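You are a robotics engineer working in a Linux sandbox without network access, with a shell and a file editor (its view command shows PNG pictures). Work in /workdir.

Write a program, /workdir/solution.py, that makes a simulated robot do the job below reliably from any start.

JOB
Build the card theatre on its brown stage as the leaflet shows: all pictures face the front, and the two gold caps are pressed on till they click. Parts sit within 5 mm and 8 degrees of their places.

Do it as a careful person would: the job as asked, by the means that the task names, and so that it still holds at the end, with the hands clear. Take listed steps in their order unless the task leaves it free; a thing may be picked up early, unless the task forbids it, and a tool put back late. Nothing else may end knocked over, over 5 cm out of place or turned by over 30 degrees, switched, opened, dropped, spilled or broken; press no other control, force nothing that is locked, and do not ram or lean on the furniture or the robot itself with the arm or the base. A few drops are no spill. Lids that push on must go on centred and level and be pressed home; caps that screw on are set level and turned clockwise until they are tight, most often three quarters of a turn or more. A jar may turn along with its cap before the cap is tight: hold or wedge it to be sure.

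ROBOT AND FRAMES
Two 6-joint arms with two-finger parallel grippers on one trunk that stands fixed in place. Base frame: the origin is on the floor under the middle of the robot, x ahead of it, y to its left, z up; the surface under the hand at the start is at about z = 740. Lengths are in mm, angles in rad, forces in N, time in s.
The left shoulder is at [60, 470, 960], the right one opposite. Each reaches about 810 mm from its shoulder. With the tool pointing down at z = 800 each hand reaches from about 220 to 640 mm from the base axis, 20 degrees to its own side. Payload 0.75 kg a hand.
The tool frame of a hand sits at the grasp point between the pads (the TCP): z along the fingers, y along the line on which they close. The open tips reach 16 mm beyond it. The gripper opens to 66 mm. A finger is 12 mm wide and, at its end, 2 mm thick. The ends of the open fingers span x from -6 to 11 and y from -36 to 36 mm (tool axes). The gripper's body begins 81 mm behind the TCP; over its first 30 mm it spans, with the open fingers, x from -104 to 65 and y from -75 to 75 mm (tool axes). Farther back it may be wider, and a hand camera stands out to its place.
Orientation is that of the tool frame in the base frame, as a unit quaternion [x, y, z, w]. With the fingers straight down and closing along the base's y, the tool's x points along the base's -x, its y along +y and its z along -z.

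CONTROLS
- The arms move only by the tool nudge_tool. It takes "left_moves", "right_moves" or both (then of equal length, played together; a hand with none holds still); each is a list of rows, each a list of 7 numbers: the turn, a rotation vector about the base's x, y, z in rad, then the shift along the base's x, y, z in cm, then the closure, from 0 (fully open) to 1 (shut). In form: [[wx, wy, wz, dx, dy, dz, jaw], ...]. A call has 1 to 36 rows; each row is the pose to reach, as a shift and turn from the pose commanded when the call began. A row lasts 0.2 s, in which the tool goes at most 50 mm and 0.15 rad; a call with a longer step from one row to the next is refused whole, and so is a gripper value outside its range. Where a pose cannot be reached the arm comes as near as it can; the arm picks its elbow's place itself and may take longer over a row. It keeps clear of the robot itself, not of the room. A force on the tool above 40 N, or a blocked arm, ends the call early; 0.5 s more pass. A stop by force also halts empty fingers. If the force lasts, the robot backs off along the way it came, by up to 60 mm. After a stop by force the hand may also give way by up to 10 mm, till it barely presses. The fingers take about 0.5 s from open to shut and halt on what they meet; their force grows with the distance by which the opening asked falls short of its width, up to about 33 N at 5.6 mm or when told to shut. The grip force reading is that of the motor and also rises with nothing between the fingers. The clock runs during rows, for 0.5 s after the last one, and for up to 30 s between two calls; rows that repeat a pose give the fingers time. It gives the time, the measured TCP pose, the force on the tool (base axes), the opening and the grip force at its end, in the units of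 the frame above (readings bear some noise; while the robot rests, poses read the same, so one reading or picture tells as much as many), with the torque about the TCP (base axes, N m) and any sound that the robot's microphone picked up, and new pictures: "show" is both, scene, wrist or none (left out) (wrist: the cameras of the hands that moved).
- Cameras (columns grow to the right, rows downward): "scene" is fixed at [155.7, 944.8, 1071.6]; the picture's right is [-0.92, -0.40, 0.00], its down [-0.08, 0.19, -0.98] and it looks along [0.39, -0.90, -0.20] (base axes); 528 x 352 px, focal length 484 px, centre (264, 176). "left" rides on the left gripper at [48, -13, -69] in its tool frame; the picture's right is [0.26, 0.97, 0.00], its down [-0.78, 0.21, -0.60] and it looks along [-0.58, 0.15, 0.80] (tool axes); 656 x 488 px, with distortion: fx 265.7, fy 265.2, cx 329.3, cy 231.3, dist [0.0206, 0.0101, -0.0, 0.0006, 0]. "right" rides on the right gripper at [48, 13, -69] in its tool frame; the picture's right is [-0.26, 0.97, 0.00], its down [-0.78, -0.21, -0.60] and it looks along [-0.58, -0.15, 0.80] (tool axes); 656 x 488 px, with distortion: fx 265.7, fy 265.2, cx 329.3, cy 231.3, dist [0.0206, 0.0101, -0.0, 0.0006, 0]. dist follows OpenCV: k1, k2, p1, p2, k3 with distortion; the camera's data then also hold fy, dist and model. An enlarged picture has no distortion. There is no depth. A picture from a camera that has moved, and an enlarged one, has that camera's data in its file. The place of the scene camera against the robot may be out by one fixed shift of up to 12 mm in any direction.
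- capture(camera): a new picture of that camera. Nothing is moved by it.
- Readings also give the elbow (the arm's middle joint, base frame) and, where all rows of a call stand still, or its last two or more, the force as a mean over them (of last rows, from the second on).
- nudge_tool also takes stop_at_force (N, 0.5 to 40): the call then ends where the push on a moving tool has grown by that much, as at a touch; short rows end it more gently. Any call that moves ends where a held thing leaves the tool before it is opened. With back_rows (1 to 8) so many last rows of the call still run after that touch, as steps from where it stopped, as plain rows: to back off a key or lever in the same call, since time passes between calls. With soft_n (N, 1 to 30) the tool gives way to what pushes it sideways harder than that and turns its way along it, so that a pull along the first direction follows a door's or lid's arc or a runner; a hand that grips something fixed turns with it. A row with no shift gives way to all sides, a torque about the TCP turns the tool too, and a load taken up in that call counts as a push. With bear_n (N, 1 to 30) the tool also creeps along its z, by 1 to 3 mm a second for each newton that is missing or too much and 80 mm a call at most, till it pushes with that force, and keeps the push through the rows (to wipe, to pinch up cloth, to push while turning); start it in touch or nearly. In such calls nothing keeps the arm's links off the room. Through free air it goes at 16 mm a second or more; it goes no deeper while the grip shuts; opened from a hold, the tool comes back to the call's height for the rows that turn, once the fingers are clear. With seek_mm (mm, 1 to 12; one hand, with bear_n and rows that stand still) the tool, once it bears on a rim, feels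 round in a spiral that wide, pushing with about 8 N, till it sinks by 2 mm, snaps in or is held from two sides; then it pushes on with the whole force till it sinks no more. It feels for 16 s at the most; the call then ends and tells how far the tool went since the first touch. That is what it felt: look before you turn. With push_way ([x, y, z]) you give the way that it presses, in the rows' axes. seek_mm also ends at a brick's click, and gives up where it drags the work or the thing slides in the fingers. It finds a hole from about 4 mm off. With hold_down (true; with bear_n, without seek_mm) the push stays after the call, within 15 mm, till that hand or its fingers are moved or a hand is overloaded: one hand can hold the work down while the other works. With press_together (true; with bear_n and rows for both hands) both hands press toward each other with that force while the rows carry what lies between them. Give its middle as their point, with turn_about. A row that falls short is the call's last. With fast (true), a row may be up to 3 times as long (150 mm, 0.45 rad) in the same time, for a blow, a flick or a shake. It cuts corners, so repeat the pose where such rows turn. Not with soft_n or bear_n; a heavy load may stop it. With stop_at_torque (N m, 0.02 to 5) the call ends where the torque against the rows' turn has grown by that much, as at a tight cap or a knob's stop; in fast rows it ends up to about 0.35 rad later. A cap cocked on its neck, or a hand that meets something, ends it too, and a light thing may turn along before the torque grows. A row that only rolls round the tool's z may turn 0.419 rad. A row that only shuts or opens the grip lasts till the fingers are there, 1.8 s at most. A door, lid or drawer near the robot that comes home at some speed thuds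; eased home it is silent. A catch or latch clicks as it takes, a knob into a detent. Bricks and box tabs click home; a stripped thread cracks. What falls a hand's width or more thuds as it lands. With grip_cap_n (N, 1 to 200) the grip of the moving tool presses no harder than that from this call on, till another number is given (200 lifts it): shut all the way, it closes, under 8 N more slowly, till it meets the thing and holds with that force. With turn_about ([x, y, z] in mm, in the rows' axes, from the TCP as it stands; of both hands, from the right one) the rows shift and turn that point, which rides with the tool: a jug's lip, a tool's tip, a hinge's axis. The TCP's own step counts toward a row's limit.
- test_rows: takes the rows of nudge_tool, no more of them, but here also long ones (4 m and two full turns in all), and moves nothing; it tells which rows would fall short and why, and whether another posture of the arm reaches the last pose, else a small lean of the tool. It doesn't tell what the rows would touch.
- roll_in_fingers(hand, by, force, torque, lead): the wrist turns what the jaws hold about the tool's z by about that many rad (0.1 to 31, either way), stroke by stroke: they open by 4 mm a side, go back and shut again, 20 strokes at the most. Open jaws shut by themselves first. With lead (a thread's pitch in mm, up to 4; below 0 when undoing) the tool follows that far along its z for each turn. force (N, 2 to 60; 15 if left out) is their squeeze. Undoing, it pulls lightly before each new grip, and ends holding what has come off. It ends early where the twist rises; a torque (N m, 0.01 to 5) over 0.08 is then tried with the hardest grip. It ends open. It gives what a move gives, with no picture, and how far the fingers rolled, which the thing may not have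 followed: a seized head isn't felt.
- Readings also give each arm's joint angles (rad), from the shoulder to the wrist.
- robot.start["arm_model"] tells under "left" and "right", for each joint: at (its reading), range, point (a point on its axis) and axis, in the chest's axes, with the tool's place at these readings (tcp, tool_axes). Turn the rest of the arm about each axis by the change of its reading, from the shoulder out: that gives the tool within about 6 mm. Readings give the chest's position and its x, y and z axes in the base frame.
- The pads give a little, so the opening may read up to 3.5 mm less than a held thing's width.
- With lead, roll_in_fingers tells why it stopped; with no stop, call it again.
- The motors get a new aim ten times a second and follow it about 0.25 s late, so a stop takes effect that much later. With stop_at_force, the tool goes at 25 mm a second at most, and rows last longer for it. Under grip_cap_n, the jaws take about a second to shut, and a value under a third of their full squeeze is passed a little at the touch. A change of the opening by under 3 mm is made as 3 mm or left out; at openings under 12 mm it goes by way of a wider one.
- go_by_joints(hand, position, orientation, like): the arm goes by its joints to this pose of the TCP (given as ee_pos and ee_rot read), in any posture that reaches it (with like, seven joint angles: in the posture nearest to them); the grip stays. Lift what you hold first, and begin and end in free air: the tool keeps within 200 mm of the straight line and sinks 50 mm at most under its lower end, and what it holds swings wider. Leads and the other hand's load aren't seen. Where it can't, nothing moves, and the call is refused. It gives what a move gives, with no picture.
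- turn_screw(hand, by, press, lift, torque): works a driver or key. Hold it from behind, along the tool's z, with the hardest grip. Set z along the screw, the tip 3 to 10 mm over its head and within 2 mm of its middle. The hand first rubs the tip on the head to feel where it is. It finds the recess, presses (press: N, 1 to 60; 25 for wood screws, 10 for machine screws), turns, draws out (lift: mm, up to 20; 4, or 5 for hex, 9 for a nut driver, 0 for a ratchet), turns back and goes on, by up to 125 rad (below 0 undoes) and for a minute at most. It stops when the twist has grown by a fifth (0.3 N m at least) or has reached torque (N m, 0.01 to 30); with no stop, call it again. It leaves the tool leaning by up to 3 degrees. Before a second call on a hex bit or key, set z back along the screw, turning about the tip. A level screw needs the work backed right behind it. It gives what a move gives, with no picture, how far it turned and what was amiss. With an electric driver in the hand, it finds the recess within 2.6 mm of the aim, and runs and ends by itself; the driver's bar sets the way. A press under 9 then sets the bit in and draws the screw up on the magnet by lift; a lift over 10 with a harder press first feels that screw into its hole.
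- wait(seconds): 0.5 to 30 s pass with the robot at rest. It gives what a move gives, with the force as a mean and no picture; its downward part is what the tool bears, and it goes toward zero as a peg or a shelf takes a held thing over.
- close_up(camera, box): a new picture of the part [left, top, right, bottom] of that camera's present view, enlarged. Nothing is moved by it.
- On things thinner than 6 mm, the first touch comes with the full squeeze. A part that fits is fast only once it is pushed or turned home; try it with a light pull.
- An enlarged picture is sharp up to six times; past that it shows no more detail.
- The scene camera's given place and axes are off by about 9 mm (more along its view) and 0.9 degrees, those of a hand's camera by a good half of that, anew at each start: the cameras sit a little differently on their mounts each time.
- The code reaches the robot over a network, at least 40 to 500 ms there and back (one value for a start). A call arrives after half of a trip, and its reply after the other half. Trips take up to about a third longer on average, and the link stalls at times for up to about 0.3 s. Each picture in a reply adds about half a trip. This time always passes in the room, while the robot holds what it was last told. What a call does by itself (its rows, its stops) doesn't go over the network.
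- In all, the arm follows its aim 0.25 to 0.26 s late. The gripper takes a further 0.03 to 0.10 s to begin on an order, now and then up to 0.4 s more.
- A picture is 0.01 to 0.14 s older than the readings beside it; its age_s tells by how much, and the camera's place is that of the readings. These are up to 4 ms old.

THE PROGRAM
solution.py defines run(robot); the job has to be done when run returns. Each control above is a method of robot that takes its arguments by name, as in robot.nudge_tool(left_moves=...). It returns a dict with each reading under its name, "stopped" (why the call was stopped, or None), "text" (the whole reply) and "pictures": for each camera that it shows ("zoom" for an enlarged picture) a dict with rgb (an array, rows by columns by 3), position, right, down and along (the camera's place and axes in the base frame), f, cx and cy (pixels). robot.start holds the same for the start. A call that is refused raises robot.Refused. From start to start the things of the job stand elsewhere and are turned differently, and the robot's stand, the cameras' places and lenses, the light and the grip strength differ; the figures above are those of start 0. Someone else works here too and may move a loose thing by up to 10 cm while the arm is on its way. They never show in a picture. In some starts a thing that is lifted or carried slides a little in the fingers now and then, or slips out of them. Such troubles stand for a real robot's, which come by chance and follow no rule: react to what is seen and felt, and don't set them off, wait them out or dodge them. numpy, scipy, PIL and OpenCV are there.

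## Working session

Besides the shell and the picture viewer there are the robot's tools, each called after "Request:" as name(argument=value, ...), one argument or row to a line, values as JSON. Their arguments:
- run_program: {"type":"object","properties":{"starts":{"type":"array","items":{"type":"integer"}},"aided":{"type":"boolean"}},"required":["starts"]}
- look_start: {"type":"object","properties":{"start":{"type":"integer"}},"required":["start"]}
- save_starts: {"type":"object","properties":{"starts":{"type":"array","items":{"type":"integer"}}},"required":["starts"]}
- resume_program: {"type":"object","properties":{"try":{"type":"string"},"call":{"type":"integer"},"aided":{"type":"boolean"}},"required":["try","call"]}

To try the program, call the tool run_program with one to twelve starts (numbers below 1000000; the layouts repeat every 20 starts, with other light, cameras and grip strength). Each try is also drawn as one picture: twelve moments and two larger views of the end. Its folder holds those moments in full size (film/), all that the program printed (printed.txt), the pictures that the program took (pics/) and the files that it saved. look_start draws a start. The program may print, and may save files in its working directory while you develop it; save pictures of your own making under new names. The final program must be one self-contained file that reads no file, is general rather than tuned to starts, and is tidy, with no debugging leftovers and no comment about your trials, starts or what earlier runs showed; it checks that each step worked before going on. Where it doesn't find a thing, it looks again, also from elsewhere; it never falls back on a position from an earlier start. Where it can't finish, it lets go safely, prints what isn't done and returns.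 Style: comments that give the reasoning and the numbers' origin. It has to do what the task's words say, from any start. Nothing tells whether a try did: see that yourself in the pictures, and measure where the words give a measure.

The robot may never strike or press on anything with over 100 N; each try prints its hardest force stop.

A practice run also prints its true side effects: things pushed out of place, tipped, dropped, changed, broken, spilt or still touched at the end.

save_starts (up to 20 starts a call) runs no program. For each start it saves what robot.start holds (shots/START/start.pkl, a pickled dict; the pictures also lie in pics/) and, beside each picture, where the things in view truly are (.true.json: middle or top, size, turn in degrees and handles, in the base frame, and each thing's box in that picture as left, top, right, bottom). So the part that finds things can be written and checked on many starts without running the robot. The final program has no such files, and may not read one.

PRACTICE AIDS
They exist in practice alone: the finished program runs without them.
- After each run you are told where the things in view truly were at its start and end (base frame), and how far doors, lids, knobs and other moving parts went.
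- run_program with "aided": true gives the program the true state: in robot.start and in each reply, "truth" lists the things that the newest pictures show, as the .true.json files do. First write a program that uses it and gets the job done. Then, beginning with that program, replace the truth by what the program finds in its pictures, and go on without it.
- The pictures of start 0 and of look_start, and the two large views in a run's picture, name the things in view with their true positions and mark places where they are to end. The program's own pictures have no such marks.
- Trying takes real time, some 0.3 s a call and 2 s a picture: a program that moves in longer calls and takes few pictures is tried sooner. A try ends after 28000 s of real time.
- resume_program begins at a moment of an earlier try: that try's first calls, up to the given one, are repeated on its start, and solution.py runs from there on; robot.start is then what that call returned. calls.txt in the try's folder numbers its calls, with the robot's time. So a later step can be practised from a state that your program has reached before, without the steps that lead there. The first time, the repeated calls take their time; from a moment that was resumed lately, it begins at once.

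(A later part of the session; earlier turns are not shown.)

```bash
cd /workdir && cat src/30_vision.py; cat dev/dbg.py; cat dev/e10.py; cat dev/sum.sh dev/seg.sh
```

```text
# ----------------------------------------------------------------------------------------------
# Pictures: fitting known shapes to edges
# ----------------------------------------------------------------------------------------------

class View:
    """One picture with its lens. `place` is the camera's pose in the kit's frame, once that is known."""

    def __init__(self, picture):
        self.rgb = picture["rgb"].astype(np.float32)
        self.f = np.array([picture["f"], picture.get("fy", picture["f"])])
        self.centre = np.array([picture["cx"], picture["cy"]]) - 0.5
        self.dist = np.array(picture.get("dist", np.zeros(5)), float)
        self.size = np.array(self.rgb.shape[1::-1])
        self.place = np.eye(4)
        self.blind = np.zeros(self.rgb.shape[:2], np.uint8)

    def project(self, points):
        """Pixels of points given in the camera's frame."""
        z = np.maximum(points[..., 2], 1e-3)
        x, y = np.clip(points[..., 0] / z, -9, 9), np.clip(points[..., 1] / z, -9, 9)
        k1, k2, p1, p2, k3 = self.dist
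        r2 = np.minimum(x * x + y * y, 3)
        g = 1 + r2 * (k1 + r2 * (k2 + r2 * k3))
        bent = np.stack([x * g + 2 * p1 * x * y + p2 * (r2 + 2 * x * x),
                         y * g + p1 * (r2 + 2 * y * y) + 2 * p2 * x * y], -1)
        return bent * self.f + self.centre

    def pixels(self, points):
        return self.project(apply(inv(self.place), points))

    def rays(self, pixels):
        flat = ((np.asarray(pixels, float) - self.centre) / self.f).reshape(-1, 1, 2)
        flat = cv2.undistortPoints(flat, np.eye(3), self.dist).reshape(-1, 2)
        return unit(np.c_[flat, np.ones(len(flat))]) @ self.place[:3, :3].T

    def shows(self, pixels, margin=4):
        inside = ((pixels > margin) & (pixels < self.size - 1 - margin)).all(-1)
        at = np.clip(pixels, 0, self.size - 1).astype(int)
        return inside & (self.blind[at[..., 1], at[..., 0]] == 0)

    def sample(self, pixels, image=None):
        pixels = pixels.astype(np.float32)
        return cv2.remap(self.rgb if image is None else image, pixels[..., 0], pixels[..., 1], cv2.INTER_LINEAR,
                         borderMode=cv2.BORDER_REPLICATE)

    def mask_fingers(self, mount, gap):
        """Mark the hand's own fingers, from 3 mm outside their outline, as a part that shows nothing."""
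        for s in (-1, 1):
            corners = [finger_corner(s, gap, n, o, b) for n in (0, 1) for o in (0, 1) for b in range(0, 77, 4)]
            corners = np.array(corners + [(32, s * (gap / 2 + y), -48) for y in (6, 24)])
            corners[:, 1] = s * np.minimum(s * corners[:, 1], gap / 2 + 25)
            hull = cv2.convexHull(np.clip(self.project(apply(inv(mount), corners)), -5000, 5000).astype(np.int32))
            cv2.fillConvexPoly(self.blind, hull, 1)
        self.blind = cv2.dilate(self.blind, np.ones((2 * int(self.f[0] / 65) + 1,) * 2, np.uint8))


def behind_blocks(eye, points, blocks=BLOCKS):
    """Which points of the kit's frame the kit's own blocks hide from the eye."""
    hidden = np.zeros(len(points), bool)
    way = eye - points
    way[np.abs(way) < 1e-9] = 1e-9
    for x0, x1, y0, y1, top in blocks:
        a, b = (np.array([x0, y0, -1]) - points) / way, (np.array([x1, y1, top - 0.3]) - points) / way
        hidden |= np.maximum(np.minimum(a, b).max(1), 0) < np.maximum(a, b).min(1)
    return hidden


class Search:
    """The edges of one body in one view: for each point, how edge-like the picture is across it."""
    PITCH = 0.5

    def __init__(self, view, edges, to_camera, reach):
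        self.view = view
        eye = inv(to_camera)[:3, 3]
        sight = unit(eye - edges.point)
        cam = apply(to_camera, edges.point)
        at = view.project(cam)
        keep = (cam[:, 2] > 20) & view.shows(at)
        keep &= ((sight * edges.face).sum(1) >= 0.04 * np.abs(edges.face).max(1))
        keep &= ((sight * edges.hidden).sum(1) <= 0)
        edges, cam, at = edges.pick(keep), cam[keep], at[keep]
        R = to_camera[:3, :3]
        along = view.project(cam + 0.1 * edges.along @ R.T) - at
        inward = view.project(cam + 0.1 * edges.inward @ R.T) - at
        normal = unit(along)[:, ::-1] * [1, -1]
        scale = (normal * inward).sum(1) / 0.1
        normal *= -np.sign(scale)[:, None]
        # Points that crowd within 3 px tell the same; lines much under a pixel wide flicker.
        key = np.c_[at // 3, np.round(normal * 1.4)].astype(int)
        keep = np.zeros(len(at), bool)
        keep[np.unique(key, axis=0, return_index=True)[1]] = True
        keep &= (edges.width == 0) | (edges.width * np.abs(scale) > 0.55)
        self.edges, self.at, self.normal, scale = edges.pick(keep), at[keep], normal[keep], np.abs(scale[keep])
        self.count = len(self.at)
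        self.offsets, self.strength = np.zeros((self.count, 3)), np.zeros((self.count, 3))
        if self.count:
            self._find_peaks(reach, self.edges.width * scale)

    def _find_peaks(self, reach, widths):
        e, pad = self.edges, 14
        steps = np.arange(-int(reach / self.PITCH) - pad, int(reach / self.PITCH) + pad + 1) * self.PITCH
        line = self.at[:, None] + steps[None, :, None] * self.normal[:, None]
        tangent = (self.normal[:, ::-1] * [1, -1])[:, None]
        colours = sum(self.view.sample(line + k * tangent) for k in (-1, 0, 1)) / 3
        slope = ndimage.gaussian_filter1d(colours, 1.6, axis=1, order=1) * 5
        size = np.linalg.norm(slope, axis=2)
        contrast = unit(np.nan_to_num(e.outer - e.inner))[:, None]
        score = size * np.clip(2.5 * (slope * contrast).sum(2) / (size + 1e-6) - 0.75, 0, 1)
        # Against an unknown background only the hue on the inner side can be tested.
        free = np.isnan(e.outer[:, 0])
        off_hue = np.linalg.norm(unit(colours + 25) - unit(e.inner + 25)[:, None], axis=2)
        inside, outside = np.roll(off_hue, 4, 1), np.roll(off_hue, -4, 1)
        score[free] = size[free]
        trust = np.where(free[:, None], np.exp(-(inside / 0.25) ** 2) * np.clip(1 + 15 * (outside - inside), 0.1, 1), 1)
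        bright = ndimage.gaussian_filter1d(-(colours * contrast).sum(2), 1.6, axis=1)
        for lo, hi, k in ((0, 2, 4), (2, 4, 7), (4, 99, 12)):
            some = (widths > lo) & (widths <= hi)
            b = ndimage.gaussian_filter1d(bright[some], k / 5, axis=1)
            left, right = b - np.roll(b, k, 1), b - np.roll(b, -k, 1)
            score[some] = left + right
            trust[some] = np.clip(4 * np.minimum(left, right) / (np.abs(left + right) + 1e-6) - 0.6, 0, 1)
        peak = (score > np.roll(score, 1, 1)) & (score >= np.roll(score, -1, 1)) & self.view.shows(line, 1)
        peak[:, :pad] = peak[:, -pad:] = False
        merit = np.where(peak, score * trust, 0)
        best = np.argsort(-merit, axis=1)[:, :3].clip(1, len(steps) - 2)
        before, top, after = (np.take_along_axis(score, best + k, 1) for k in (-1, 0, 1))
        fine = np.clip(0.5 * (before - after) / np.minimum(before - 2 * top + after, -1e-6), -1, 1)
        self.offsets = steps[best] + self.PITCH * fine
        # Grain and wood pattern reach a contrast of about 10 grey levels.
        merit = np.maximum(np.take_along_axis(merit, best, 1) - 10, 0)
        self.strength = merit / (merit + 20) * np.sqrt(merit / (merit[:, :1] + 1e-6))

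    def misfit(self, to_camera, spread):
        """For each point: the distance in px to its likeliest edge, and how far to trust that."""
        now = ((self.view.project(apply(to_camera, self.edges.point)) - self.at) * self.normal).sum(1)
        gaps = self.offsets - now[:, None]
        weights = self.strength / (1 + (gaps / (2 * spread)) ** 2) ** 2
        best = weights.argmax(1)[:, None]
        return np.take_along_axis(gaps, best, 1)[:, 0], np.take_along_axis(weights, best, 1)[:, 0]

    def slopes(self, camera, body):
        """How each point's offset changes with a step of the body, as moved() takes it."""
        points = apply(body, self.edges.point)
        cam = apply(inv(camera), points)
        at = self.view.project(cam)
        g = np.stack([((self.view.project(cam + 0.01 * camera[k, :3]) - at) * self.normal).sum(1) / 0.01
                      for k in range(3)], 1)
        return np.c_[g, np.cross(points - body[:3, 3], g)]


class Fit:
    """A body's pose fitted to its edges in some views.

    sights: (view, the camera's pose, edges); guess and firmness: the pose expected and the inverse of its
    covariance; reaches: how far to search in each round, in px of a picture that isn't enlarged.
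    """

    def __init__(self, sights, guess, firmness, reaches, start=None):
        self.pose = guess if start is None else start
        for reach in reaches:
            searches = [(Search(view, edges, inv(camera) @ self.pose, reach * max(1, view.f[0] / 400)), camera)
                        for view, camera, edges in sights]
            searches = [(s, camera) for s, camera in searches if s.count]
            for spread in np.geomspace(reach / 2, max(reach / 8, 0.35), 5):
                self.firmness, pull = firmness.copy(), firmness @ step_between(self.pose, guess)
                for s, camera in searches:
                    px = spread * max(1, s.view.f[0] / 500)
                    gap, weight = s.misfit(inv(camera) @ self.pose, px)
                    # Neighbouring points share their errors, so four of them count as one.
                    J, weight = s.slopes(camera, self.pose), weight / (4 * px ** 2)
                    self.firmness += J.T @ (J * weight[:, None])
                    pull += J.T @ (weight * gap)
                self.pose = moved(self.pose, np.linalg.solve(self.firmness, pull))
        self.searches, self.expected, self.found = searches, 0, 0
        for s, camera in searches:
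            px = max(1, s.view.f[0] / 500)
            gap, weight = s.misfit(inv(camera) @ self.pose, px)
            s.hit = (np.abs(gap) < 0.9 * px) & (weight > 0.1)
            self.expected += s.count
            self.found += int(s.hit.sum())
        self.share = self.found / max(self.expected, 1)


def colour_features(rgb):
    log = np.log(rgb + 20)
    return np.stack([log[..., 0] - log[..., 1], log[..., 1] - log[..., 2], 0.3 * log.mean(-1)], -1).astype(np.float32)


def likeness(view, features, kits):
    """How well the kit's colours match the picture, for each of many poses of it in the camera's frame."""
    wanted, out = colour_features(KIT_COLOURS), []
    for some in np.array_split(kits, len(kits) // 500 + 1):
        cam = np.einsum("nij,pj->npi", some[:, :3, :3], KIT_POINTS, optimize=True) + some[:, None, :3, 3]
        at = view.project(cam)
        seen = (view.shows(at, 0) & (cam[..., 2] > 20))[..., None]
        count = seen.sum(1, keepdims=True) + 1e-6
        a, b = view.sample(at, features) * seen, wanted * seen
        a, b = (a - a.sum(1, keepdims=True) / count) * seen, (b - b.sum(1, keepdims=True) / count) * seen
        match = (a * b).sum((1, 2)) / np.sqrt((a * a).sum((1, 2)) * (b * b).sum((1, 2)) + 1e-6)
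        out.append(match * (count.ravel() / len(KIT_POINTS)) ** 0.3)
    return np.concatenate(out)


def match_colours(view, kit, spread, rng):
    """Improve a rough pose of the kit in the camera's frame by random search; spread is in the kit's axes."""
    mean, root = np.zeros(6), np.diag(spread)
    px_per_mm = view.f[0] / np.linalg.norm(kit[:3, 3])
    for blur in (9, 9, 6, 6, 4, 4, 3, 3, 2, 2, 1.5, 1.5, 1.5, 1.5):
        features = colour_features(cv2.GaussianBlur(view.rgb, (0, 0), blur * px_per_mm))
        steps = mean + rng.standard_normal((400, 6)) @ root.T
        score = likeness(view, features, np.array([kit @ moved(np.eye(4), s) for s in steps]))
        best = steps[np.argsort(0.002 * ((steps / spread) ** 2).sum(1) - score)[:40]]
        root = np.linalg.cholesky((best - mean).T @ (best - mean) / len(best) + np.diag(spread * 0.02) ** 2)
        mean = best.mean(0)
    return kit @ moved(np.eye(4), mean)


def find_mount(picture, gap, mount):
    """The camera's true pose in the tool's frame, from the outline of the black fingers in its picture."""
    view = View(picture)
    view.rgb = np.repeat(2 * np.clip(view.rgb.max(2, keepdims=True), 0, 110), 3, axis=2)
    firmness = np.diag(1 / np.array([6, 6, 6, 0.5 * DEG, 0.5 * DEG, 0.5 * DEG]) ** 2)
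    edges = finger_edges(gap)
    fits = [Fit([(view, np.eye(4), edges)], inv(mount), firmness, (40, 16, 6, 3), shifted(inv(mount), shift))
            for shift in np.r_[np.zeros((1, 3)), 7 * np.eye(3), -7 * np.eye(3)]]
    fit = Fit([(View(picture), np.eye(4), edges)], inv(mount), firmness, (3, 2), max(fits, key=lambda f: f.found).pose)
    return inv(fit.pose), fit.share


def evidence(view, edges, poses, blur):
    """For each of many poses of a body: how much of its edges the picture shows within about `blur` mm."""
    edges = edges.pick(slice(None, None, len(edges.point) // 120 + 1))
    reach = np.median(np.linalg.norm(poses[:, :3, 3] - view.place[:3, 3], axis=1))
    image = cv2.GaussianBlur(view.rgb, (0, 0), max(0.4 * blur * view.f[0] / reach, 0.5))
    scores = []
    for to_camera in np.array_split(inv(view.place) @ poses, len(poses) // 3000 + 1):
        at = [view.project((edges.point + s * edges.inward) @ to_camera[:, :3, :3].transpose(0, 2, 1)
                           + to_camera[:, None, :3, 3]) for s in (blur, -blur)]
        inner, outer = (view.sample(a, image) for a in at)
        seen = view.shows(at[0])
        hue = np.exp(-(np.linalg.norm(unit(inner + 25) - unit(edges.inner + 25), axis=2) / 0.16) ** 2)
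        way = (unit(outer - inner) * unit(np.nan_to_num(edges.outer - edges.inner))).sum(2)
        way = np.where(np.isnan(edges.outer[:, 0]), 1, np.clip(2 * way - 0.5, 0, 1))
        score = hue * way * np.tanh(np.linalg.norm(outer - inner, axis=2) / 45) ** 2
        scores.append((score * seen).sum(1) / np.maximum(seen.sum(1), 0.7 * len(edges.point)))
    return np.concatenate(scores)

# ---- dev hooks
import pickle, time, os, traceback, sys
np.set_printoptions(precision=1,suppress=True,linewidth=200)
_LAST=[]; _N=[0]; _T0=time.time(); _CALLS=[0]; _F=[None]; _NOW=[0]; _TRUTH=[None]
def log(*a):
    if _F[0] is None: _F[0]=open('log.txt','a')
    print(*a,file=_F[0],flush=True)
def hook(cls,name):
    def deco(f):
        orig=getattr(cls,name)
        setattr(cls,name,lambda self,*a,**k: f(orig,self,*a,**k))
    return deco
@hook(Fit,'__init__')
def _(o,self,*a,**k): o(self,*a,**k); _LAST.append(self); del _LAST[:-20]
def S6(s): return s*[1,1,1,1/DEG,1/DEG,1/DEG]
def overlay(fit,name):
    ims=[]
    for s,cam in fit.searches:
        view=s.view; sc=2
        im=cv2.resize(view.rgb[:,:,::-1].astype(np.uint8),None,fx=sc,fy=sc,interpolation=cv2.INTER_CUBIC)
        at=view.project(apply(inv(cam)@fit.pose,s.edges.point))
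        for p,h in zip(at,s.hit): cv2.circle(im,tuple((((np.clip(p,-99,2000)+.5)*sc-.5)*16).astype(int)),24,(255,255,0) if h else (255,0,255),-1,cv2.LINE_AA,4)
        ims.append(cv2.resize(im,(984,732),interpolation=cv2.INTER_AREA))
    if ims:
        os.makedirs('ov',exist_ok=True); _N[0]+=1; cv2.imwrite(f'ov/{_N[0]:03d}_{name.replace(" ","_")}.jpg',np.hstack(ims)); return f'#{_N[0]}'
@hook(Scene,'locate')
def _(o,self,hand,view,start=None):
    before=hand.tool; del _LAST[:]; ok=o(self,hand,view,start)
    if not _LAST: log('      loc',hand.side[0],'none'); return ok
    f=max(_LAST,key=lambda f:f.found*f.share)
    log('      loc',hand.side[0],'OK' if ok else 'FAIL',f'f{view.f[0]:.0f} n{len(_LAST)} {f.found} {f.share:.2f}',S6(step_between(before,hand.tool)),'' if ok and f.share>.7 or f.expected<60 else overlay(f,'loc'))
    return ok
_EV=[0]
@hook(Scene,'best_fit')
def _(o,self,part,poses,score,views,firm):
    f=o(self,part,poses,score,views,firm); f.ev=score.max(); _LAST.append(f); return f
@hook(Scene,'search_rack')
def _(o,self,card,rack,view):
    del _LAST[:]; o(self,card,rack,view)
    if _LAST and (card.pose is not None or _LAST[-1].share>.55): f=_LAST[-1]; log('      rack',card.name,'FOUND' if card.pose is not None else 'no',f'{f.ev:.2f} {f.found} {f.share:.2f}',f.pose[:3,3],rotvec(f.pose[:3,:3])/DEG)
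def rd(h): r=h.reply; return f"c{_CALLS[0]} t{r['t']:.0f} gap {h.gap} F {r[h.side+'_wrist_force']}"
def fs(f): return f"ev{getattr(f,'ev',0):.2f} {f.found} {f.share:.2f}"
@hook(Scene,'fit_held')
def _(o,self,hand,views):
    T=hand.tool@hand.grip; f=o(self,hand,views); pinch=hand.tool@pose(PINCH); part=hand.load
    rel=inv(pinch)@f.pose@inv(T)@pinch
    log('   held',overlay(f,part.name),fs(f),'chg',S6(step_between(np.eye(4),rel)),'off',part.off_mouth(f.pose).ravel(),'rot',S6(step_between(part.goal,f.pose))[3:],rd(hand)); return f
@hook(Scene,'fit_standing')
def _(o,self,card,T,views):
    f=o(self,card,T,views); log('   stand',card.name,overlay(f,'stand'),fs(f),S6(step_between(T,f.pose))); return f
@hook(Scene,'fit_cap')
def _(o,self,T,views,*a):
    f=o(self,T,views,*a)
    if f.share>.5 or a: log('   cap',overlay(f,'cap'),fs(f),T[:3,3],S6(step_between(T,f.pose))[:3])
    return f
@hook(Scene,'fit_built')
def _(o,self,part,views):
    f=o(self,part,views); log('  BUILT',part.name,overlay(f,'end'),fs(f),S6(step_between(part.goal,f.pose)),f'c{_CALLS[0]}'); return f
@hook(Hand,'steer')
def _(o,self,T,near,tries=8):
    c=_CALLS[0]; ok=o(self,T,near,tries)
    log('     steer',self.side[0],ok,_CALLS[0]-c,self.load.off_mouth(self.tool@self.grip).ravel() if self.load else '',S6(step_between(T,self.tool)),f's{self.stretch(self.tool):.0f}',rd(self)); return ok
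@hook(Hand,'open_to')
def _(o,self,gap,*a,**k):
    T=self.tool; r=o(self,gap,*a,**k); log('     jaw',self.side[0],gap,S6(step_between(T,self.tool)),rd(self)); return r
@hook(Scene,'track_stage')
def _(o,self,view):
    o(self,view); log('      stage',[(f.found,round(f.share,2)) for f in _LAST[-2:]],np.round(S6(step_between(np.eye(4),_LAST[-1].pose))[[0,1,5]],2).tolist())
def desc(h): return f"{h.hand.side[0]} t{np.degrees(np.arccos(-h.grip[2,2])):.0f} ({h.pinch[1]:.0f},{h.pinch[2]:.0f}) a{h.askew/DEG:.0f} L{h.lean/DEG:.0f}"
_plan0=plan
def plan(sc,part,*a,**k):
    hs=_plan0(sc,part,*a,**k); log('==',part.name,' > '.join(map(desc,hs)),f'c{_CALLS[0]} t{_NOW[0]:.0f} real{time.time()-_T0:.0f}'); return hs
@hook(Setback,'__init__')
def _(o,self,*a): o(self,*a); log('SETBACK',*a,f'c{_CALLS[0]}',' < '.join(f.name for f in traceback.extract_stack()[::-1] if f.name not in ('_','<lambda>'))[:90])
class Spy:
    def __init__(self,robot): self._r=robot; self.start=robot.start; self.Refused=robot.Refused
    def __getattr__(self,name):
        def f(**k):
            r=getattr(self._r,name)(**k); _CALLS[0]+=1; _NOW[0]=r.get('t',_NOW[0])
            if r.get('truth'): _TRUTH[0]=r['truth']
            if name not in ('capture','close_up'):
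                extra=[l for l in r['text'].split('\n') if l and not l.startswith(('t:','left_','right_','chest','left joints','right joints','stops so far','stopped in row'))]
                if extra or r['stopped']: log('    !!',f'c{_CALLS[0]}',r['t'],r['stopped'],extra)
            return r
        return f
def checkpoint(job,name):
    r=job.robot; job.robot=None
    for h in job.hands: h.robot=None
    def ser(x):
        return {k:v for k,v in x.__dict__.items() if k not in ('robot','other','calibration','load','view','hands','parts','reply')}
    pickle.dump(dict(call=_CALLS[0],cal=job.calibration.__dict__,hands=[ser(h) for h in job.hands],loads=[h.load and h.load.name for h in job.hands],
        views=[{k:v for k,v in h.view.__dict__.items() if k not in ('hand','rgb','blind')} for h in job.hands],job={k:v for k,v in ser(job).items() if isinstance(v,(bool,int,float,np.ndarray))},
        parts=[(p.pose,p.built,p.sway) for p in job.parts]),open(f'ck_{_CALLS[0]:04d}_{name.replace(" ","_")}.pkl','wb'))
    job.robot=r
    for h in job.hands: h.robot=r
def restore(robot,path):
    d=pickle.load(open(path,'rb')); now=robot.start
    class R0: start=pickle.load(open('/workdir/shots/0/start.pkl','rb'))
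    job=Job(R0); job.robot=robot; job.__dict__.update(d['job']); job.calibration.__dict__.update(d['cal']); _CALLS[0]=d['call']
    for p,x in zip(job.parts,d['parts']): p.pose,p.built,p.sway=x
    for p in job.parts: p.goal=job.stage@p.on_stage
    for h,x,v,l in zip(job.hands,d['hands'],d['views'],d['loads']):
        h.__dict__.update(x); h.robot=robot; h.view=View.__new__(View); h.view.__dict__.update(v); h.load=next((p for p in job.parts if p.name==l),None)
    if now is not None: job.hands[0].rest_a_moment()
    return job
def snap(job,hand,part,tag):
    v=job.picture(hand.other,np.r_[apply(part.goal,part.points),apply(part.above_goal(5,.4),part.points)])
    os.makedirs('ov',exist_ok=True); _N[0]+=1
    cv2.imwrite(f'ov/{_N[0]:03d}_{tag}.jpg',cv2.resize(v.rgb[::-1,::-1,::-1].astype(np.uint8),(984,732))); log('   snap',_N[0],tag)
def go(job,parts,roof=True):
    try:
        for part in parts:
            if part.built: continue
            checkpoint(job,part.name)
            job.persist(job.build,part)
        if roof:
            checkpoint(job,'roof')
            job.persist(job.straighten_roof)
        for h in job.hands: job.stand_aside(h)
        log('DONE')
    except Exception: log(traceback.format_exc()[-700:])
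def run(robot):
    job=Job(Spy(robot)); job.find_kit(); job.find_cards(); log([p.name for p in job.parts if p.pose is None])
    go(job,job.parts)
#!/bin/bash
# dev/sum.sh RUNNO : compact summary of the logs
for d in /workdir/runs/$1_start*; do echo "--- $(basename $d)"; grep -E "SETBACK|!!|Error|DONE" $d/log.txt | grep -v "heard: snap'\]" | cut -c1-${2:-150} | head -${3:-14}; done
#!/bin/bash
# dev/seg.sh RUN_START 'part' [grep -E pattern] [cols]
awk -v p="== $2" 'index($0,"==")==1{on=index($0,p)==1} on' /workdir/runs/$1/log.txt | grep -E "${3:-.}" | sed -E 's/  */ /g; s/\[ /[/g' | cut -c1-${4:-140}
```

```bash
cd /workdir && dev/sum.sh 042 170 10 | head -90; cat dev/ed.py; cat dev/off.py | head -40
```

```text
--- 042_start0
SETBACK the frog isn't to be seen in the fingers c220 measure < carry < build < persist < go < run < <module> < _run_code < _run_module_as_main
    !! c387 585.0 stopped in row 10 (left hand): the force on the tool passed its limit at 40 N (the readings are from after the stop); the commanded pose is now the meas
SETBACK the left arm was stopped: stopped in row 10 (left hand): the force on the tool passed its limit at 40 N (the readings are from after the stop); the commanded pose
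SETBACK the right reeds doesn't go in c556 slide_in < build < persist < go < run < <module> < _run_code < _run_module_as_main
SETBACK the right hand has no room c562 clear_above < withdraw < recover < persist < go < run < <module> < _run_code < _run_module
SETBACK the right rail doesn't go in c973 slide_in < build < persist < go < run < <module> < _run_code < _run_module_as_main
DONE
--- 042_start11
SETBACK the left hand missed the left reeds c302 grasp < take < fetch < build < persist < go < run < <module> < _run_code < _run_module_as_
SETBACK the left hand missed the left reeds c325 grasp < take < fetch < build < persist < go < run < <module> < _run_code < _run_module_as_
SETBACK the left hand missed the left reeds c348 grasp < take < fetch < build < persist < go < run < <module> < _run_code < _run_module_as_
    !! c404 585.7 stopped in row 2 (right hand): the force on the tool passed its limit at 40 N (the readings are from after the stop); the commanded pose is now the meas
SETBACK the right arm was stopped: stopped in row 2 (right hand): the force on the tool passed its limit at 40 N (the readings are from after the stop); the commanded pos
SETBACK the right reeds is no longer where it was c416 take < fetch < build < persist < go < run < <module> < _run_code < _run_module_as_main
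SETBACK the right reeds isn't to be seen c466 fetch < build < persist < go < run < <module> < _run_code < _run_module_as_main
SETBACK the right reeds isn't to be seen c516 fetch < build < persist < go < run < <module> < _run_code < _run_module_as_main
SETBACK the right reeds isn't to be seen c566 fetch < build < persist < go < run < <module> < _run_code < _run_module_as_main
--- 042_start12
    !! c224 422.1 None ['left hand out of reach, approached as far as the arm can: row 20 (row 20: joint 6 at its end (1 is at the shoulder); short by 1.0 mm and 0.052 ra
SETBACK the boat isn't in its place c241 check < build < persist < go < run < <module> < _run_code < _run_module_as_main
SETBACK the boat isn't to be seen c291 fetch < build < persist < go < run < <module> < _run_code < _run_module_as_main
SETBACK the boat isn't to be seen c341 fetch < build < persist < go < run < <module> < _run_code < _run_module_as_main
SETBACK the boat isn't to be seen c391 fetch < build < persist < go < run < <module> < _run_code < _run_module_as_main
SETBACK the boat isn't to be seen c441 fetch < build < persist < go < run < <module> < _run_code < _run_module_as_main
--- 042_start16
DONE
--- 042_start2
SETBACK the left cap is no longer where it was c71 take < fetch < build < persist < go < run < <module> < _run_code < _run_module_as_main
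SETBACK the blue waves is no longer where it was c111 take < fetch < build < persist < go < run < <module> < _run_code < _run_module_as_main
SETBACK the left hand has no free way c283 travel < take < fetch < build < persist < go < run < <module> < _run_code < _run_module_as
    !! c479 762.1 None ['left hand out of reach, approached as far as the arm can: row 25 (row 25: joint 6 at its end (1 is at the shoulder); short by 1.0 mm and 0.052 ra
    !! c487 782.0 None ['left hand out of reach, approached as far as the arm can: row 5 (row 5: joint 2 at its end (1 is at the shoulder); short by 10.0 mm and 0.017 rad
    !! c492 788.1 None ['left hand out of reach, approached as far as the arm can: row 2 (row 2: joint 2 at its end (1 is at the shoulder); short by 11.0 mm and 0.07 rad)
SETBACK the left hand missed the backdrop c497 grasp < take < fetch < build < persist < go < run < <module> < _run_code < _run_module_as_
DONE
--- 042_start22
SETBACK the left cap is no longer where it was c69 take < fetch < build < persist < go < run < <module> < _run_code < _run_module_as_main
SETBACK the left hand has no free way c273 travel < take < fetch < build < persist < go < run < <module> < _run_code < _run_module_as
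    !! c471 669.4 None ['left hand out of reach, approached as far as the arm can: row 25 (row 25: joint 6 at its end (1 is at the shoulder); short by 2.0 mm and 0.052 ra
    !! c479 687.7 None ['left hand out of reach, approached as far as the arm can: row 4 (row 4: joint 2 at its end (1 is at the shoulder); short by 7.0 mm and 0.0 rad)']
    !! c484 693.0 None ['left hand out of reach, approached as far as the arm can: row 2 (row 2: joint 2 at its end (1 is at the shoulder); short by 12.0 mm and 0.07 rad)
SETBACK the left hand missed the backdrop c489 grasp < take < fetch < build < persist < go < run < <module> < _run_code < _run_module_as_
    !! c511 727.4 stopped in row 8 (left hand): the force on the tool passed its limit at 40 N (the readings are from after the stop); the commanded pose is now the measu
SETBACK the left arm was stopped: stopped in row 8 (left hand): the force on the tool passed its limit at 40 N (the readings are from after the stop); the commanded pose 
SETBACK the backdrop isn't to be seen in the fingers c535 measure < carry < build < persist < go < run < <module> < _run_code < _run_module_as_main
SETBACK the backdrop doesn't go in c708 slide_in < build < persist < go < run < <module> < _run_code < _run_module_as_main
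--- 042_start3
SETBACK the left cap doesn't click c108 press_on < build < persist < go < run < <module> < _run_code < _run_module_as_main
SETBACK the boat is no longer where it was c249 take < fetch < build < persist < go < run < <module> < _run_code < _run_module_as_main
SETBACK the boat is no longer where it was c268 take < fetch < build < persist < go < run < <module> < _run_code < _run_module_as_main
SETBACK the boat is no longer where it was c287 take < fetch < build < persist < go < run < <module> < _run_code < _run_module_as_main
SETBACK the boat is no longer where it was c306 take < fetch < build < persist < go < run < <module> < _run_code < _run_module_as_main
SETBACK the boat is no longer where it was c325 take < fetch < build < persist < go < run < <module> < _run_code < _run_module_as_main
--- 042_start4
SETBACK the left cap doesn't click c102 press_on < build < persist < go < run < <module> < _run_code < _run_module_as_main
    !! c366 606.9 stopped in row 2 (left hand): the force on the tool passed its limit at 40 N (the readings are from after the stop); the commanded pose is now the measu
SETBACK the left arm was stopped: stopped in row 2 (left hand): the force on the tool passed its limit at 40 N (the readings are from after the stop); the commanded pose 
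    !! c385 633.2 stopped in row 2 (left hand): the force on the tool passed its limit at 40 N (the readings are from after the stop); the commanded pose is now the measu
SETBACK the left arm was stopped: stopped in row 2 (left hand): the force on the tool passed its limit at 40 N (the readings are from after the stop); the commanded pose 
    !! c404 659.5 stopped in row 2 (left hand): the force on the tool passed its limit at 40 N (the readings are from after the stop); the commanded pose is now the measu
SETBACK the left arm was stopped: stopped in row 2 (left hand): the force on the tool passed its limit at 40 N (the readings are from after the stop); the commanded pose 
SETBACK the left hand missed the left reeds c427 grasp < take < fetch < build < persist < go < run < <module> < _run_code < _run_module_as_
    !! c447 718.4 stopped in row 2 (left hand): the force on the tool passed its limit at 40 N (the readings are from after the stop); the commanded pose is now the measu
SETBACK the left arm was stopped: stopped in row 2 (left hand): the force on the tool passed its limit at 40 N (the readings are from after the stop); the commanded pose 
def edit(path,*pairs):
    s=open(path).read()
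    for a,b in pairs:
        if isinstance(a,tuple):
            i=s.index(a[0]); j=s.index(a[1],i) if a[1] else len(s); s=s[:i]+b+s[j:]
        else:
            assert s.count(a)==1,(s.count(a),a); s=s.replace(a,b)
    open(path,'w').write(s)
exec(open('/workdir/dev/lib.py').read())
exec(open('/workdir/dev/dbg.py').read())
log=print
def overlay(*a): return ''
class NoRobot: start=None
def ck(run,pat): return restore(NoRobot,sorted(glob.glob(f'/workdir/runs/{run}/ck_*{pat}*'))[-1])
```

```bash
cd /workdir && dev/seg.sh 042_start0 'frog' . 170 | head -30; echo; dev/seg.sh 042_start0 'left reeds' . 170 | head -30
```

```text
== frog r t56 (-2,39) a0 L13 c203 t316 real276
 loc r OK f266 n13 322 0.70 [-0.3 -0.4 -1.4 -0.1 0. 0. ] #46
 stand frog #47 ev0.70 133 0.89 [-0.1 0.5 -0.2 0.1 -0.1 -0. ]
 steer r True 0 [0.1 0.7 -0.9 -0. 0.2 -0.1] s391 c208 t328 gap 15.2 F [-6.8, -1.6, 1.9]
 steer r True 2 [-0.1 -0.5 -0.5 -0.1 0.3 -0.2] s406 c211 t333 gap 15.2 F [4.4, 0.6, -5.0]
 jaw r 0 [-2.1 0.7 0.2 -0. 0.3 0.2] c212 t334 gap 1.2 F [3.6, 0.0, 0.0]
 jaw l 66.0 [-0.4 0.6 -0.3 0.4 -0.2 -0.4] c216 t348 gap 65.9 F [-1.0, 0.3, -0.9]
 loc l OK f266 n1 829 0.87 [0.2 1.1 0. -0. -0. -0. ] 
 stage [(133, 0.5), (570, 0.82)] [1.4, -0.51, 0.34]
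 loc l OK f993 n1 282 0.83 [0.3 -0.6 -0.2 0. 0. 0.1] 
 held #48 ev0.49 73 0.49 chg [-5.6 -0.2 3.7 -0.3 -0.3 -0.6] off [-2.6 8.2 24.8 -2.5 8.2 24.7] rot [0.5 -13.1 0.7] c220 t351 gap 1.2 F [-2.5, -2.2, 3.2]
SETBACK the frog isn't to be seen in the fingers c220 measure < carry < build < persist < go < run < <module> < _run_code < _run_module_as_main
 jaw l 65.9 [0. -0. 0.1 -0.1 0. 0. ] c223 t356 gap 65.9 F [2.1, -1.9, -0.3]
 jaw l 66.0 [0.5 -0.7 0.4 -0. -0.2 0. ] c231 t370 gap 65.9 F [-6.9, 5.6, 1.8]
 loc l OK f266 n1 853 0.86 [-0.5 0.5 0.1 -0.1 -0. -0.1] 
 stage [(133, 0.49), (577, 0.82)] [1.46, -0.67, 0.42]
 loc l OK f995 n1 268 0.77 [0.6 -0.7 -0. 0.1 -0. 0.1] 
 held #49 ev0.49 76 0.56 chg [-4.5 -0.2 3.5 -0.4 -0.6 -0.6] off [3. 5.9 31.3 3.1 5.9 31.2] rot [0.8 -13.5 0.4] c235 t373 gap 1.2 F [5.9, 4.6, -3.4]
 steer r True 0 [-0.4 -1.2 15. -0.4 -1.2 15. ] [-0.5 -1.2 -1. 0. -0. -0.1] s585 c236 t375 gap 1.2 F [3.0, 2.6, 1.1]
 loc l OK f1017 n1 312 0.87 [-0.4 0.4 0.1 -0. 0.1 -0.1] 
 loc r OK f266 n1 529 0.78 [1.3 -0.8 0.3 -0.1 0.1 0.2] 
 held #50 ev0.45 110 0.79 chg [-0.3 -0.2 -0.7 0. 0.6 -0.6] off [1.9 -2.5 9.3 2. -2.5 9.5] rot [-0.7 -12.5 0.3] c240 t378 gap 1.2 F [-10.7, -7.5, 4.2]
VARIANT 0 frog L12
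 steer r True 6 [-2.9 -0.8 2.2 -2.9 -0.8 2.2] [-0.6 0. -0.7 -0.2 0.3 -0.1] s588 c246 t386 gap 1.2 F [0.3, 0.4, 3.6]
 > lower [0.6 1.3 2.4] g1.2 [-13 -8 6] 
 > creep [1. 1.7 2.4] g1.2 [-12 -7 5] 
 > creep [0.9 1.6 2.5] g1.2 [-13 -6 4] 
 > creep [1.2 2.1 2.4] g1.2 [-13 -8 6] 
 > creep [2.2 2.5 2.6] g1.2 [-13 -8 6] 
 > creep [2.3 2.6 2.7] g1.2 [-11 -8 6] 

== left reeds l t24 (-7,47) a0 L0 c339 t507 real440
 loc l OK f266 n1 570 0.80 [-1.3 0. -0.5 0. 0. 0.1] 
 stand left reeds #64 ev0.46 377 0.96 [0.1 0.2 0.2 -0.1 -0.9 -0. ]
 steer l True 0 [-0. 0.2 -0.6 0. -0.1 -0. ] s455 c344 t519 gap 14.4 F [2.6, -0.4, 3.3]
 steer l True 2 [-0.4 0.6 -0.3 0.1 0.1 -0.1] s454 c347 t522 gap 14.4 F [1.3, -0.9, -4.4]
 jaw l 0 [0.4 0.2 0.4 0.1 -0. 0.1] c348 t524 gap 1.6 F [-0.2, -0.9, 0.1]
 jaw r 66.0 [0.6 0.6 -0.5 -0. -0.2 0. ] c352 t536 gap 65.5 F [-6.0, -11.1, 1.3]
 loc r OK f266 n1 501 0.78 [-0.2 -0. 0.3 -0. 0. -0.1] 
 stage [(163, 0.73), (351, 0.82)] [1.1, -0.53, 0.08]
 loc r OK f841 n13 161 0.70 [0.8 0.1 -0.9 -0. -0.2 -0. ] #65
 held #66 ev0.40 260 0.83 chg [1.1 0. 0.8 0.1 -0.2 0.1] off [-1.4 1.5 22. -1.6 1.5 22. ] rot [0.1 0.3 -0.3] c356 t540 gap 1.6 F [-3.7, 0.8, 1.1]
 steer l True 0 [-0. 1. 14.8 -0. 1. 14.8] [-0. 0.9 -1.2 0. 0. 0. ] s584 c357 t542 gap 1.6 F [4.3, -2.0, 1.2]
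 loc r OK f838 n1 185 0.71 [-0.1 0.2 -0.1 -0. 0. -0. ] 
 loc l OK f266 n1 586 0.87 [0.1 -0.2 -0.1 0. 0.1 -0. ] 
 held #67 ev0.42 249 0.87 chg [0.3 -0. -0.2 -0.1 -0. 0. ] off [0.1 0.4 6.5 0.2 0.4 6.5] rot [0. -0. 0.] c361 t544 gap 1.6 F [1.2, -1.0, 1.7]
VARIANT 0 left reeds L0
 steer l True 1 [-1.8 0.5 1.7 -1.8 0.5 1.7] [0.4 -0.2 -1.3 0. 0.2 0.1] s583 c362 t547 gap 1.6 F [15.2, -7.7, -2.1]
 > lower [-0.5 0. -0.8] g1.6 [4 -2 6] 
 > creep [1.3 -1. -3.4] g1.6 [-2 1 3] 
 steer l True 1 [0.4 -0.3 -12. 0.4 -0.3 -12. ] [0.4 -0.2 0.5 -0. -0. 0.1] s583 c365 t551 gap 1.6 F [-14.2, 6.9, 0.7]
 loc r OK f838 n1 189 0.71 [-0.1 0. -0.1 0. 0.1 0. ] 
 loc l OK f266 n1 502 0.86 [0. -0. 0.4 0. -0. -0. ] 
 held #68 ev0.38 179 0.99 chg [0.2 0. 0.1 0.1 0.1 -0.1] off [0.5 -0.2 -12.2 0.6 -0.2 -12.3] rot [0.1 0.1 0.1] c368 t552 gap 1.6 F [-15.1, 8.1, 1.7]
 > relax [0.6 -7.2 36.1] g1.6 [-1 0 1] 
 > open_t [0.8 -7.4 36.1] g14.8 [-10 5 1] 
 jaw l 15.0 [0.2 -0.1 -0.1 -0. -0. 0. ] c370 t555 gap 14.8 F [-9.7, 4.6, 0.6]
 > go_str [0.3 -7. 66.8] g14.8 [0 0 -4] 
 loc r OK f911 n1 166 0.71 [-0. 0.1 0.1 0. -0. 0. ] 
 BUILT left reeds #69 ev0.48 321 0.97 [0. -0.4 -0.2 -0.5 1.1 -0.1] c373
```

```bash
cd /workdir && dev/seg.sh 042_start0 'right reeds' '==|held|SETB|stand|jaw' 190 | head -32; echo; dev/seg.sh 042_start0 'right rail' '==|held|SETB' 190 | head -30
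```

```text
== right reeds l t48 (7,66) a12 L0 c373 t559 real482
 stand right reeds #70 ev0.45 323 0.97 [0.1 0.1 0.2 0.1 -0.5 -0.1]
 jaw l 0 [-2.5 -1.6 0.1 -0.1 0.4 -0.2] c385 t580 gap 2.3 F [-13.4, 14.6, 4.4]
SETBACK the left arm was stopped: stopped in row 10 (left hand): the force on the tool passed its limit at 40 N (the readings are from after the stop); the commanded pose is now the measured
 jaw r 65.5 [0.3 0.3 0.1 0.1 -0.1 -0. ] c393 t592 gap 65.5 F [1.3, 0.5, 0.1]
 jaw r 66.0 [0.5 0.4 -0.1 0. -0.1 0. ] c397 t603 gap 65.5 F [-7.2, -8.4, 1.2]
 held #71 ev0.27 362 0.82 chg [-1.8 -0.2 1.4 1.2 -17.7 0.3] off [-0.4 -23.3 47.4 -0.9 -21.9 56.6] rot [-17.9 0.5 -1.1] c401 t606 gap 1.2 F [-10.7, 5.4, 0.2]
 held #72 ev0.36 346 0.80 chg [0.6 -0.1 -0.3 0. -0.1 -0.3] off [4.2 -19.5 43. 4.1 -19.4 44.9] rot [-3.6 -9.4 0.2] c406 t617 gap 1.2 F [-3.3, -0.9, 15.0]
 held #73 ev0.38 366 0.84 chg [-0. -0. -0.1 0.2 -0. -0. ] off [1.8 -18.2 24.4 1.5 -18.2 26. ] rot [-3. -8.3 -0.3] c427 t641 gap 1.2 F [-10.5, 4.0, 14.7]
 held #74 ev0.38 344 0.79 chg [0.1 0.1 0.3 -0. 0. 0. ] off [7. -26.5 25.8 6.8 -26.4 28.5] rot [-5.1 -9.6 0.1] c431 t645 gap 1.2 F [4.9, -4.0, 12.6]
 held #75 ev0.37 355 0.81 chg [0. -0. -0.2 0.1 -0.1 -0.2] off [3.7 -18. 24.8 3.6 -18. 26.4] rot [-3. -8.6 -0.1] c452 t669 gap 1.2 F [-11.0, 6.2, 12.0]
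 held #76 ev0.37 338 0.78 chg [-0.1 -0.1 0.1 -0.1 0.1 -0. ] off [8.7 -26.5 26.6 8.6 -26.4 29.3] rot [-5. -9.8 0.3] c456 t673 gap 1.2 F [4.1, -4.0, 12.4]
 held #77 ev0.36 362 0.83 chg [0.1 0. -0.1 -0. -0. 0.1] off [3. -17.6 24.2 2.6 -17.6 25.8] rot [-3. -8.6 -0.5] c477 t697 gap 1.2 F [-8.3, 3.8, 14.8]
 held #78 ev0.39 337 0.77 chg [-0. 0. 0.1 0. 0. 0.1] off [7.8 -25.9 26.4 7.4 -25.8 29. ] rot [-5. -9.7 -0.3] c481 t701 gap 1.2 F [5.1, -3.8, 12.8]
 held #79 ev0.38 363 0.83 chg [-0.1 -0. -0.1 0.1 -0. -0. ] off [2.7 -17.4 24.2 2.5 -17.3 25.7] rot [-3. -8.5 -0.2] c502 t726 gap 1.2 F [-7.4, 3.8, 15.4]
 held #80 ev0.41 343 0.79 chg [0. -0. 0.1 0. -0. 0. ] off [7.7 -25.8 26.3 7.5 -25.7 28.9] rot [-5. -9.6 0.1] c506 t730 gap 1.2 F [1.4, -1.5, 12.1]
 held #81 ev0.38 358 0.82 chg [0. 0.1 0. -0.1 -0. -0. ] off [3.9 -17.6 24.3 3.8 -17.6 25.8] rot [-3. -8.7 -0.1] c527 t755 gap 1.2 F [5.6, -5.5, 17.1]
 held #82 ev0.40 350 0.80 chg [-0.1 -0.1 -0.1 0.1 -0. -0.1] off [7.6 -25.2 25.7 7.5 -25.1 28.4] rot [-5.1 -9.6 0.3] c531 t758 gap 1.2 F [5.6, -3.3, 11.5]
 held #83 ev0.39 360 0.83 chg [0.1 0.1 -0.1 -0.1 0. 0. ] off [3.3 -16.7 24. 3.1 -16.7 25.5] rot [-2.8 -8.5 -0.2] c552 t783 gap 1.2 F [1.8, -2.2, 16.2]
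 held #84 ev0.37 346 0.79 chg [0.2 -0. 0.1 -0.1 0. -0.1] off [7.7 -24.4 25.8 7.6 -24.3 28.3] rot [-4.8 -9.6 0.2] c556 t787 gap 1.2 F [4.9, -3.3, 11.4]
SETBACK the right reeds doesn't go in c556 slide_in < build < persist < go < run < <module> < _run_code < _run_module_as_main
 jaw r 65.5 [0. 0. 0.2 0. -0. 0. ] c562 t796 gap 65.5 F [0.0, -1.0, -1.5]
SETBACK the right hand has no room c562 clear_above < withdraw < recover < persist < go < run < <module> < _run_code < _run_module
 jaw r 66.0 [0.2 0.2 0.2 0.1 -0. -0. ] c566 t809 gap 65.5 F [-3.8, -5.9, 3.1]
 held #85 ev0.38 383 0.85 chg [0.5 0.1 0.4 0. 0.1 -0.2] off [0.8 0.4 25.7 0.9 0.4 25.7] rot [-0. -6.9 0.2] c570 t812 gap 1.2 F [-6.8, 4.7, 1.2]
 held #86 ev0.36 381 0.87 chg [-0.8 0.2 -0.2 -0. -0. 0.2] off [-0.6 -0.5 6.4 -0.6 -0.5 6.4] rot [0.1 -7.2 -0.1] c575 t817 gap 1.2 F [1.2, -1.2, 2.0]
 held #87 ev0.37 355 0.87 chg [-0.1 0.1 -0.4 -1. 0.3 0. ] off [0.5 1.4 -3.3 1. 1.4 -3.4] rot [0.3 -8.1 0.8] c581 t824 gap 1.2 F [2.2, -0.8, 2.8]
 jaw l 14.265694405781757 [0.3 -0.1 0.2 -0. -0.1 0. ] c583 t827 gap 14.0 F [2.5, -1.6, 0.3]

== right rail l t40 (6,21) a0 Linf > r t56 (-12,14) ainf L0 c741 t1098 real888
 held #119 ev0.80 238 0.94 chg [1.4 -0.4 0.2 0. 0.4 -0.3] off [-60.3 -245.2 -9.8 65.7 -118.8 -10.6] rot [0.3 -0.3 90.2] c757 t1135 gap 1.6 F [-0.8, 0.3, 1.7]
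 held #121 ev0.80 228 0.92 chg [-1. -0.3 0.5 1.2 1.1 1.1] off [1.6 -5.3 22.1 -1.4 -5.3 24.7] rot [-0.1 1.2 -1.4] c771 t1167 gap 1.6 F [0.7, 0.0, 1.7]
 held #122 ev0.83 227 0.91 chg [0.3 -0.2 0.1 0.1 -0.1 -1.1] off [-1.6 -1.2 5.6 0.5 -1.2 5.5] rot [-1. -0.1 1. ] c777 t1173 gap 1.6 F [2.1, 3.2, 1.9]
 held #123 ev0.76 197 0.85 chg [-0.3 0.1 -0.6 0.1 1.9 0. ] off [-1.2 2.2 -9.5 -0.8 2.2 -7.3] rot [0.4 1. 0.2] c785 t1182 gap 1.6 F [0.6, -0.5, 8.0]
 held #125 ev0.78 208 0.90 chg [0.2 -0.3 0.6 0. -3.5 0.2] off [-0.9 1.2 -10.6 -0.3 1.3 -15.9] rot [0.4 -2.4 0.3] c802 t1201 gap 1.6 F [8.7, 12.8, -2.5]
 held #128 ev0.80 230 0.92 chg [-0.1 0. 0.1 -0.2 -0.1 -0.1] off [-0.5 -10.7 14. -0.1 -10.6 8.4] rot [0.6 -2.5 0.2] c808 t1208 gap 1.6 F [0.1, 1.0, -4.4]
 held #129 ev0.77 194 0.82 chg [0.3 0.7 -1.7 -0.5 1.5 -0.8] off [-2.8 -0.8 -8.8 -0.6 -0.8 -7.2] rot [-0.2 0.7 1. ] c824 t1227 gap 1.6 F [-6.7, -8.8, 7.7]
 held #131 ev0.79 200 0.87 chg [-0.2 -0.6 1.3 0.5 -0.3 0.9] off [-1.2 1.1 -9.8 -0.9 1.1 -9.8] rot [0.5 -0. 0.1] c841 t1246 gap 1.6 F [8.7, 12.6, -0.5]
 held #133 ev0.80 217 0.87 chg [-0. 0. 0.2 -0.1 -0.1 0.2] off [-3.3 -12.1 9.9 -2.7 -12.1 9.4] rot [0.9 -0.2 0.3] c847 t1253 gap 1.6 F [4.1, 5.0, -3.6]
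 held #134 ev0.78 207 0.89 chg [0.6 0.7 -2.1 -0.1 1.4 -1.2] off [-4.3 -0.7 -8.4 -1.1 -0.6 -7.8] rot [-0.8 0.3 1.4] c856 t1263 gap 1.6 F [5.9, 8.9, 9.1]
 held #136 ev0.71 190 0.84 chg [-0.5 0.5 -0.4 -1.6 0.7 1.9] off [-5.5 -0.7 -7.6 -1.6 -0.6 -7.7] rot [2.1 0. 1.7] c873 t1282 gap 1.6 F [7.5, 9.6, 6.1]
 held #138 ev0.82 217 0.89 chg [-0.1 -1.1 2.1 1.7 0.8 -0.9] off [-3.5 -10.4 8.3 -1.8 -10.4 9.9] rot [0.7 0.7 0.7] c879 t1288 gap 1.6 F [0.6, -1.5, -3.4]
 held #140 ev0.82 206 0.92 chg [0.3 0.4 -1.5 -0.4 3.7 -1. ] off [-2.3 -2.7 -7.2 0.1 -2.5 0.6] rot [-0.8 3.5 1.1] c898 t1310 gap 1.6 F [-0.5, -2.4, 4.2]
 held #142 ev0.85 224 0.95 chg [-1.7 -0.3 0.5 0.3 0.2 0.8] off [-1.7 -1.2 9.9 -1.2 -1. 17.9] rot [-0.1 3.7 0.2] c904 t1316 gap 1.6 F [5.4, 8.4, -3.3]
 held #143 ev0.78 208 0.95 chg [1.8 0.3 -1. -0. 1.2 -0.8] off [-3.1 -0.7 -8.6 -1.8 -0.7 -7.8] rot [-0.2 0.4 0.6] c914 t1327 gap 1.6 F [-0.7, 1.0, 9.5]
 held #144 ev0.78 197 0.93 chg [0.3 0.6 -0.7 -1.4 0.7 2.1] off [-5.2 -1.2 -8.5 -2.7 -1.2 -7.4] rot [2.6 0.5 1.1] c931 t1346 gap 1.6 F [6.4, 8.1, -1.9]
 held #146 ev0.84 217 0.94 chg [-0.2 -0.7 1. 1.1 0.2 -2.2] off [-4.9 -14.4 8.8 -2.8 -14.4 10. ] rot [0.1 0.6 1. ] c937 t1353 gap 1.6 F [0.3, 0.1, -4.2]
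 held #147 ev0.75 204 0.91 chg [-0.2 0.1 -0.3 -0.1 1.1 -0. ] off [-1.6 0.9 -8.6 -1.2 0.9 -7.4] rot [0.6 0.6 0.2] c950 t1367 gap 1.6 F [-7.4, -9.2, 5.6]
 held #149 ev0.78 184 0.93 chg [-0.1 -0. 0.1 0.3 0.3 0. ] off [-2.5 0. -8.9 -2.2 0. -8.9] rot [0.7 0. 0.1] c967 t1386 gap 1.6 F [3.5, 2.6, 3.7]
 held #152 ev0.86 217 0.96 chg [0.2 -0.1 0.2 -0.2 -0.2 0. ] off [-3.7 -12.7 9.3 -2.7 -12.7 8.6] rot [0.9 -0.3 0.5] c973 t1393 gap 1.6 F [2.8, 2.7, -3.6]
SETBACK the right rail doesn't go in c973 slide_in < build < persist < go < run < <module> < _run_code < _run_module_as_main
 held #155 ev0.84 217 0.97 chg [-0.2 0.1 -0.5 0. 0.1 0.3] off [1.2 9.9 26.7 0.5 9.9 27.1] rot [0.1 0.2 -0.3] c987 t1410 gap 1.6 F [-6.8, -9.3, -0.2]
 held #156 ev0.85 215 0.96 chg [0.1 -0.1 0.3 0. 0. -0.1] off [1. -0.1 4.7 1. -0.1 5.5] rot [-0.5 0.4 0. ] c993 t1415 gap 1.6 F [-6.5, -10.8, 0.8]
 held #157 ev0.78 181 0.97 chg [-0.4 0.1 -0.9 -0.1 -0.1 -0.2] off [-0.6 -1. -15.1 0.1 -1. -15.6] rot [-0.3 -0.2 0.3] c999 t1421 gap 1.6 F [-3.1, -4.1, 3.6]
```

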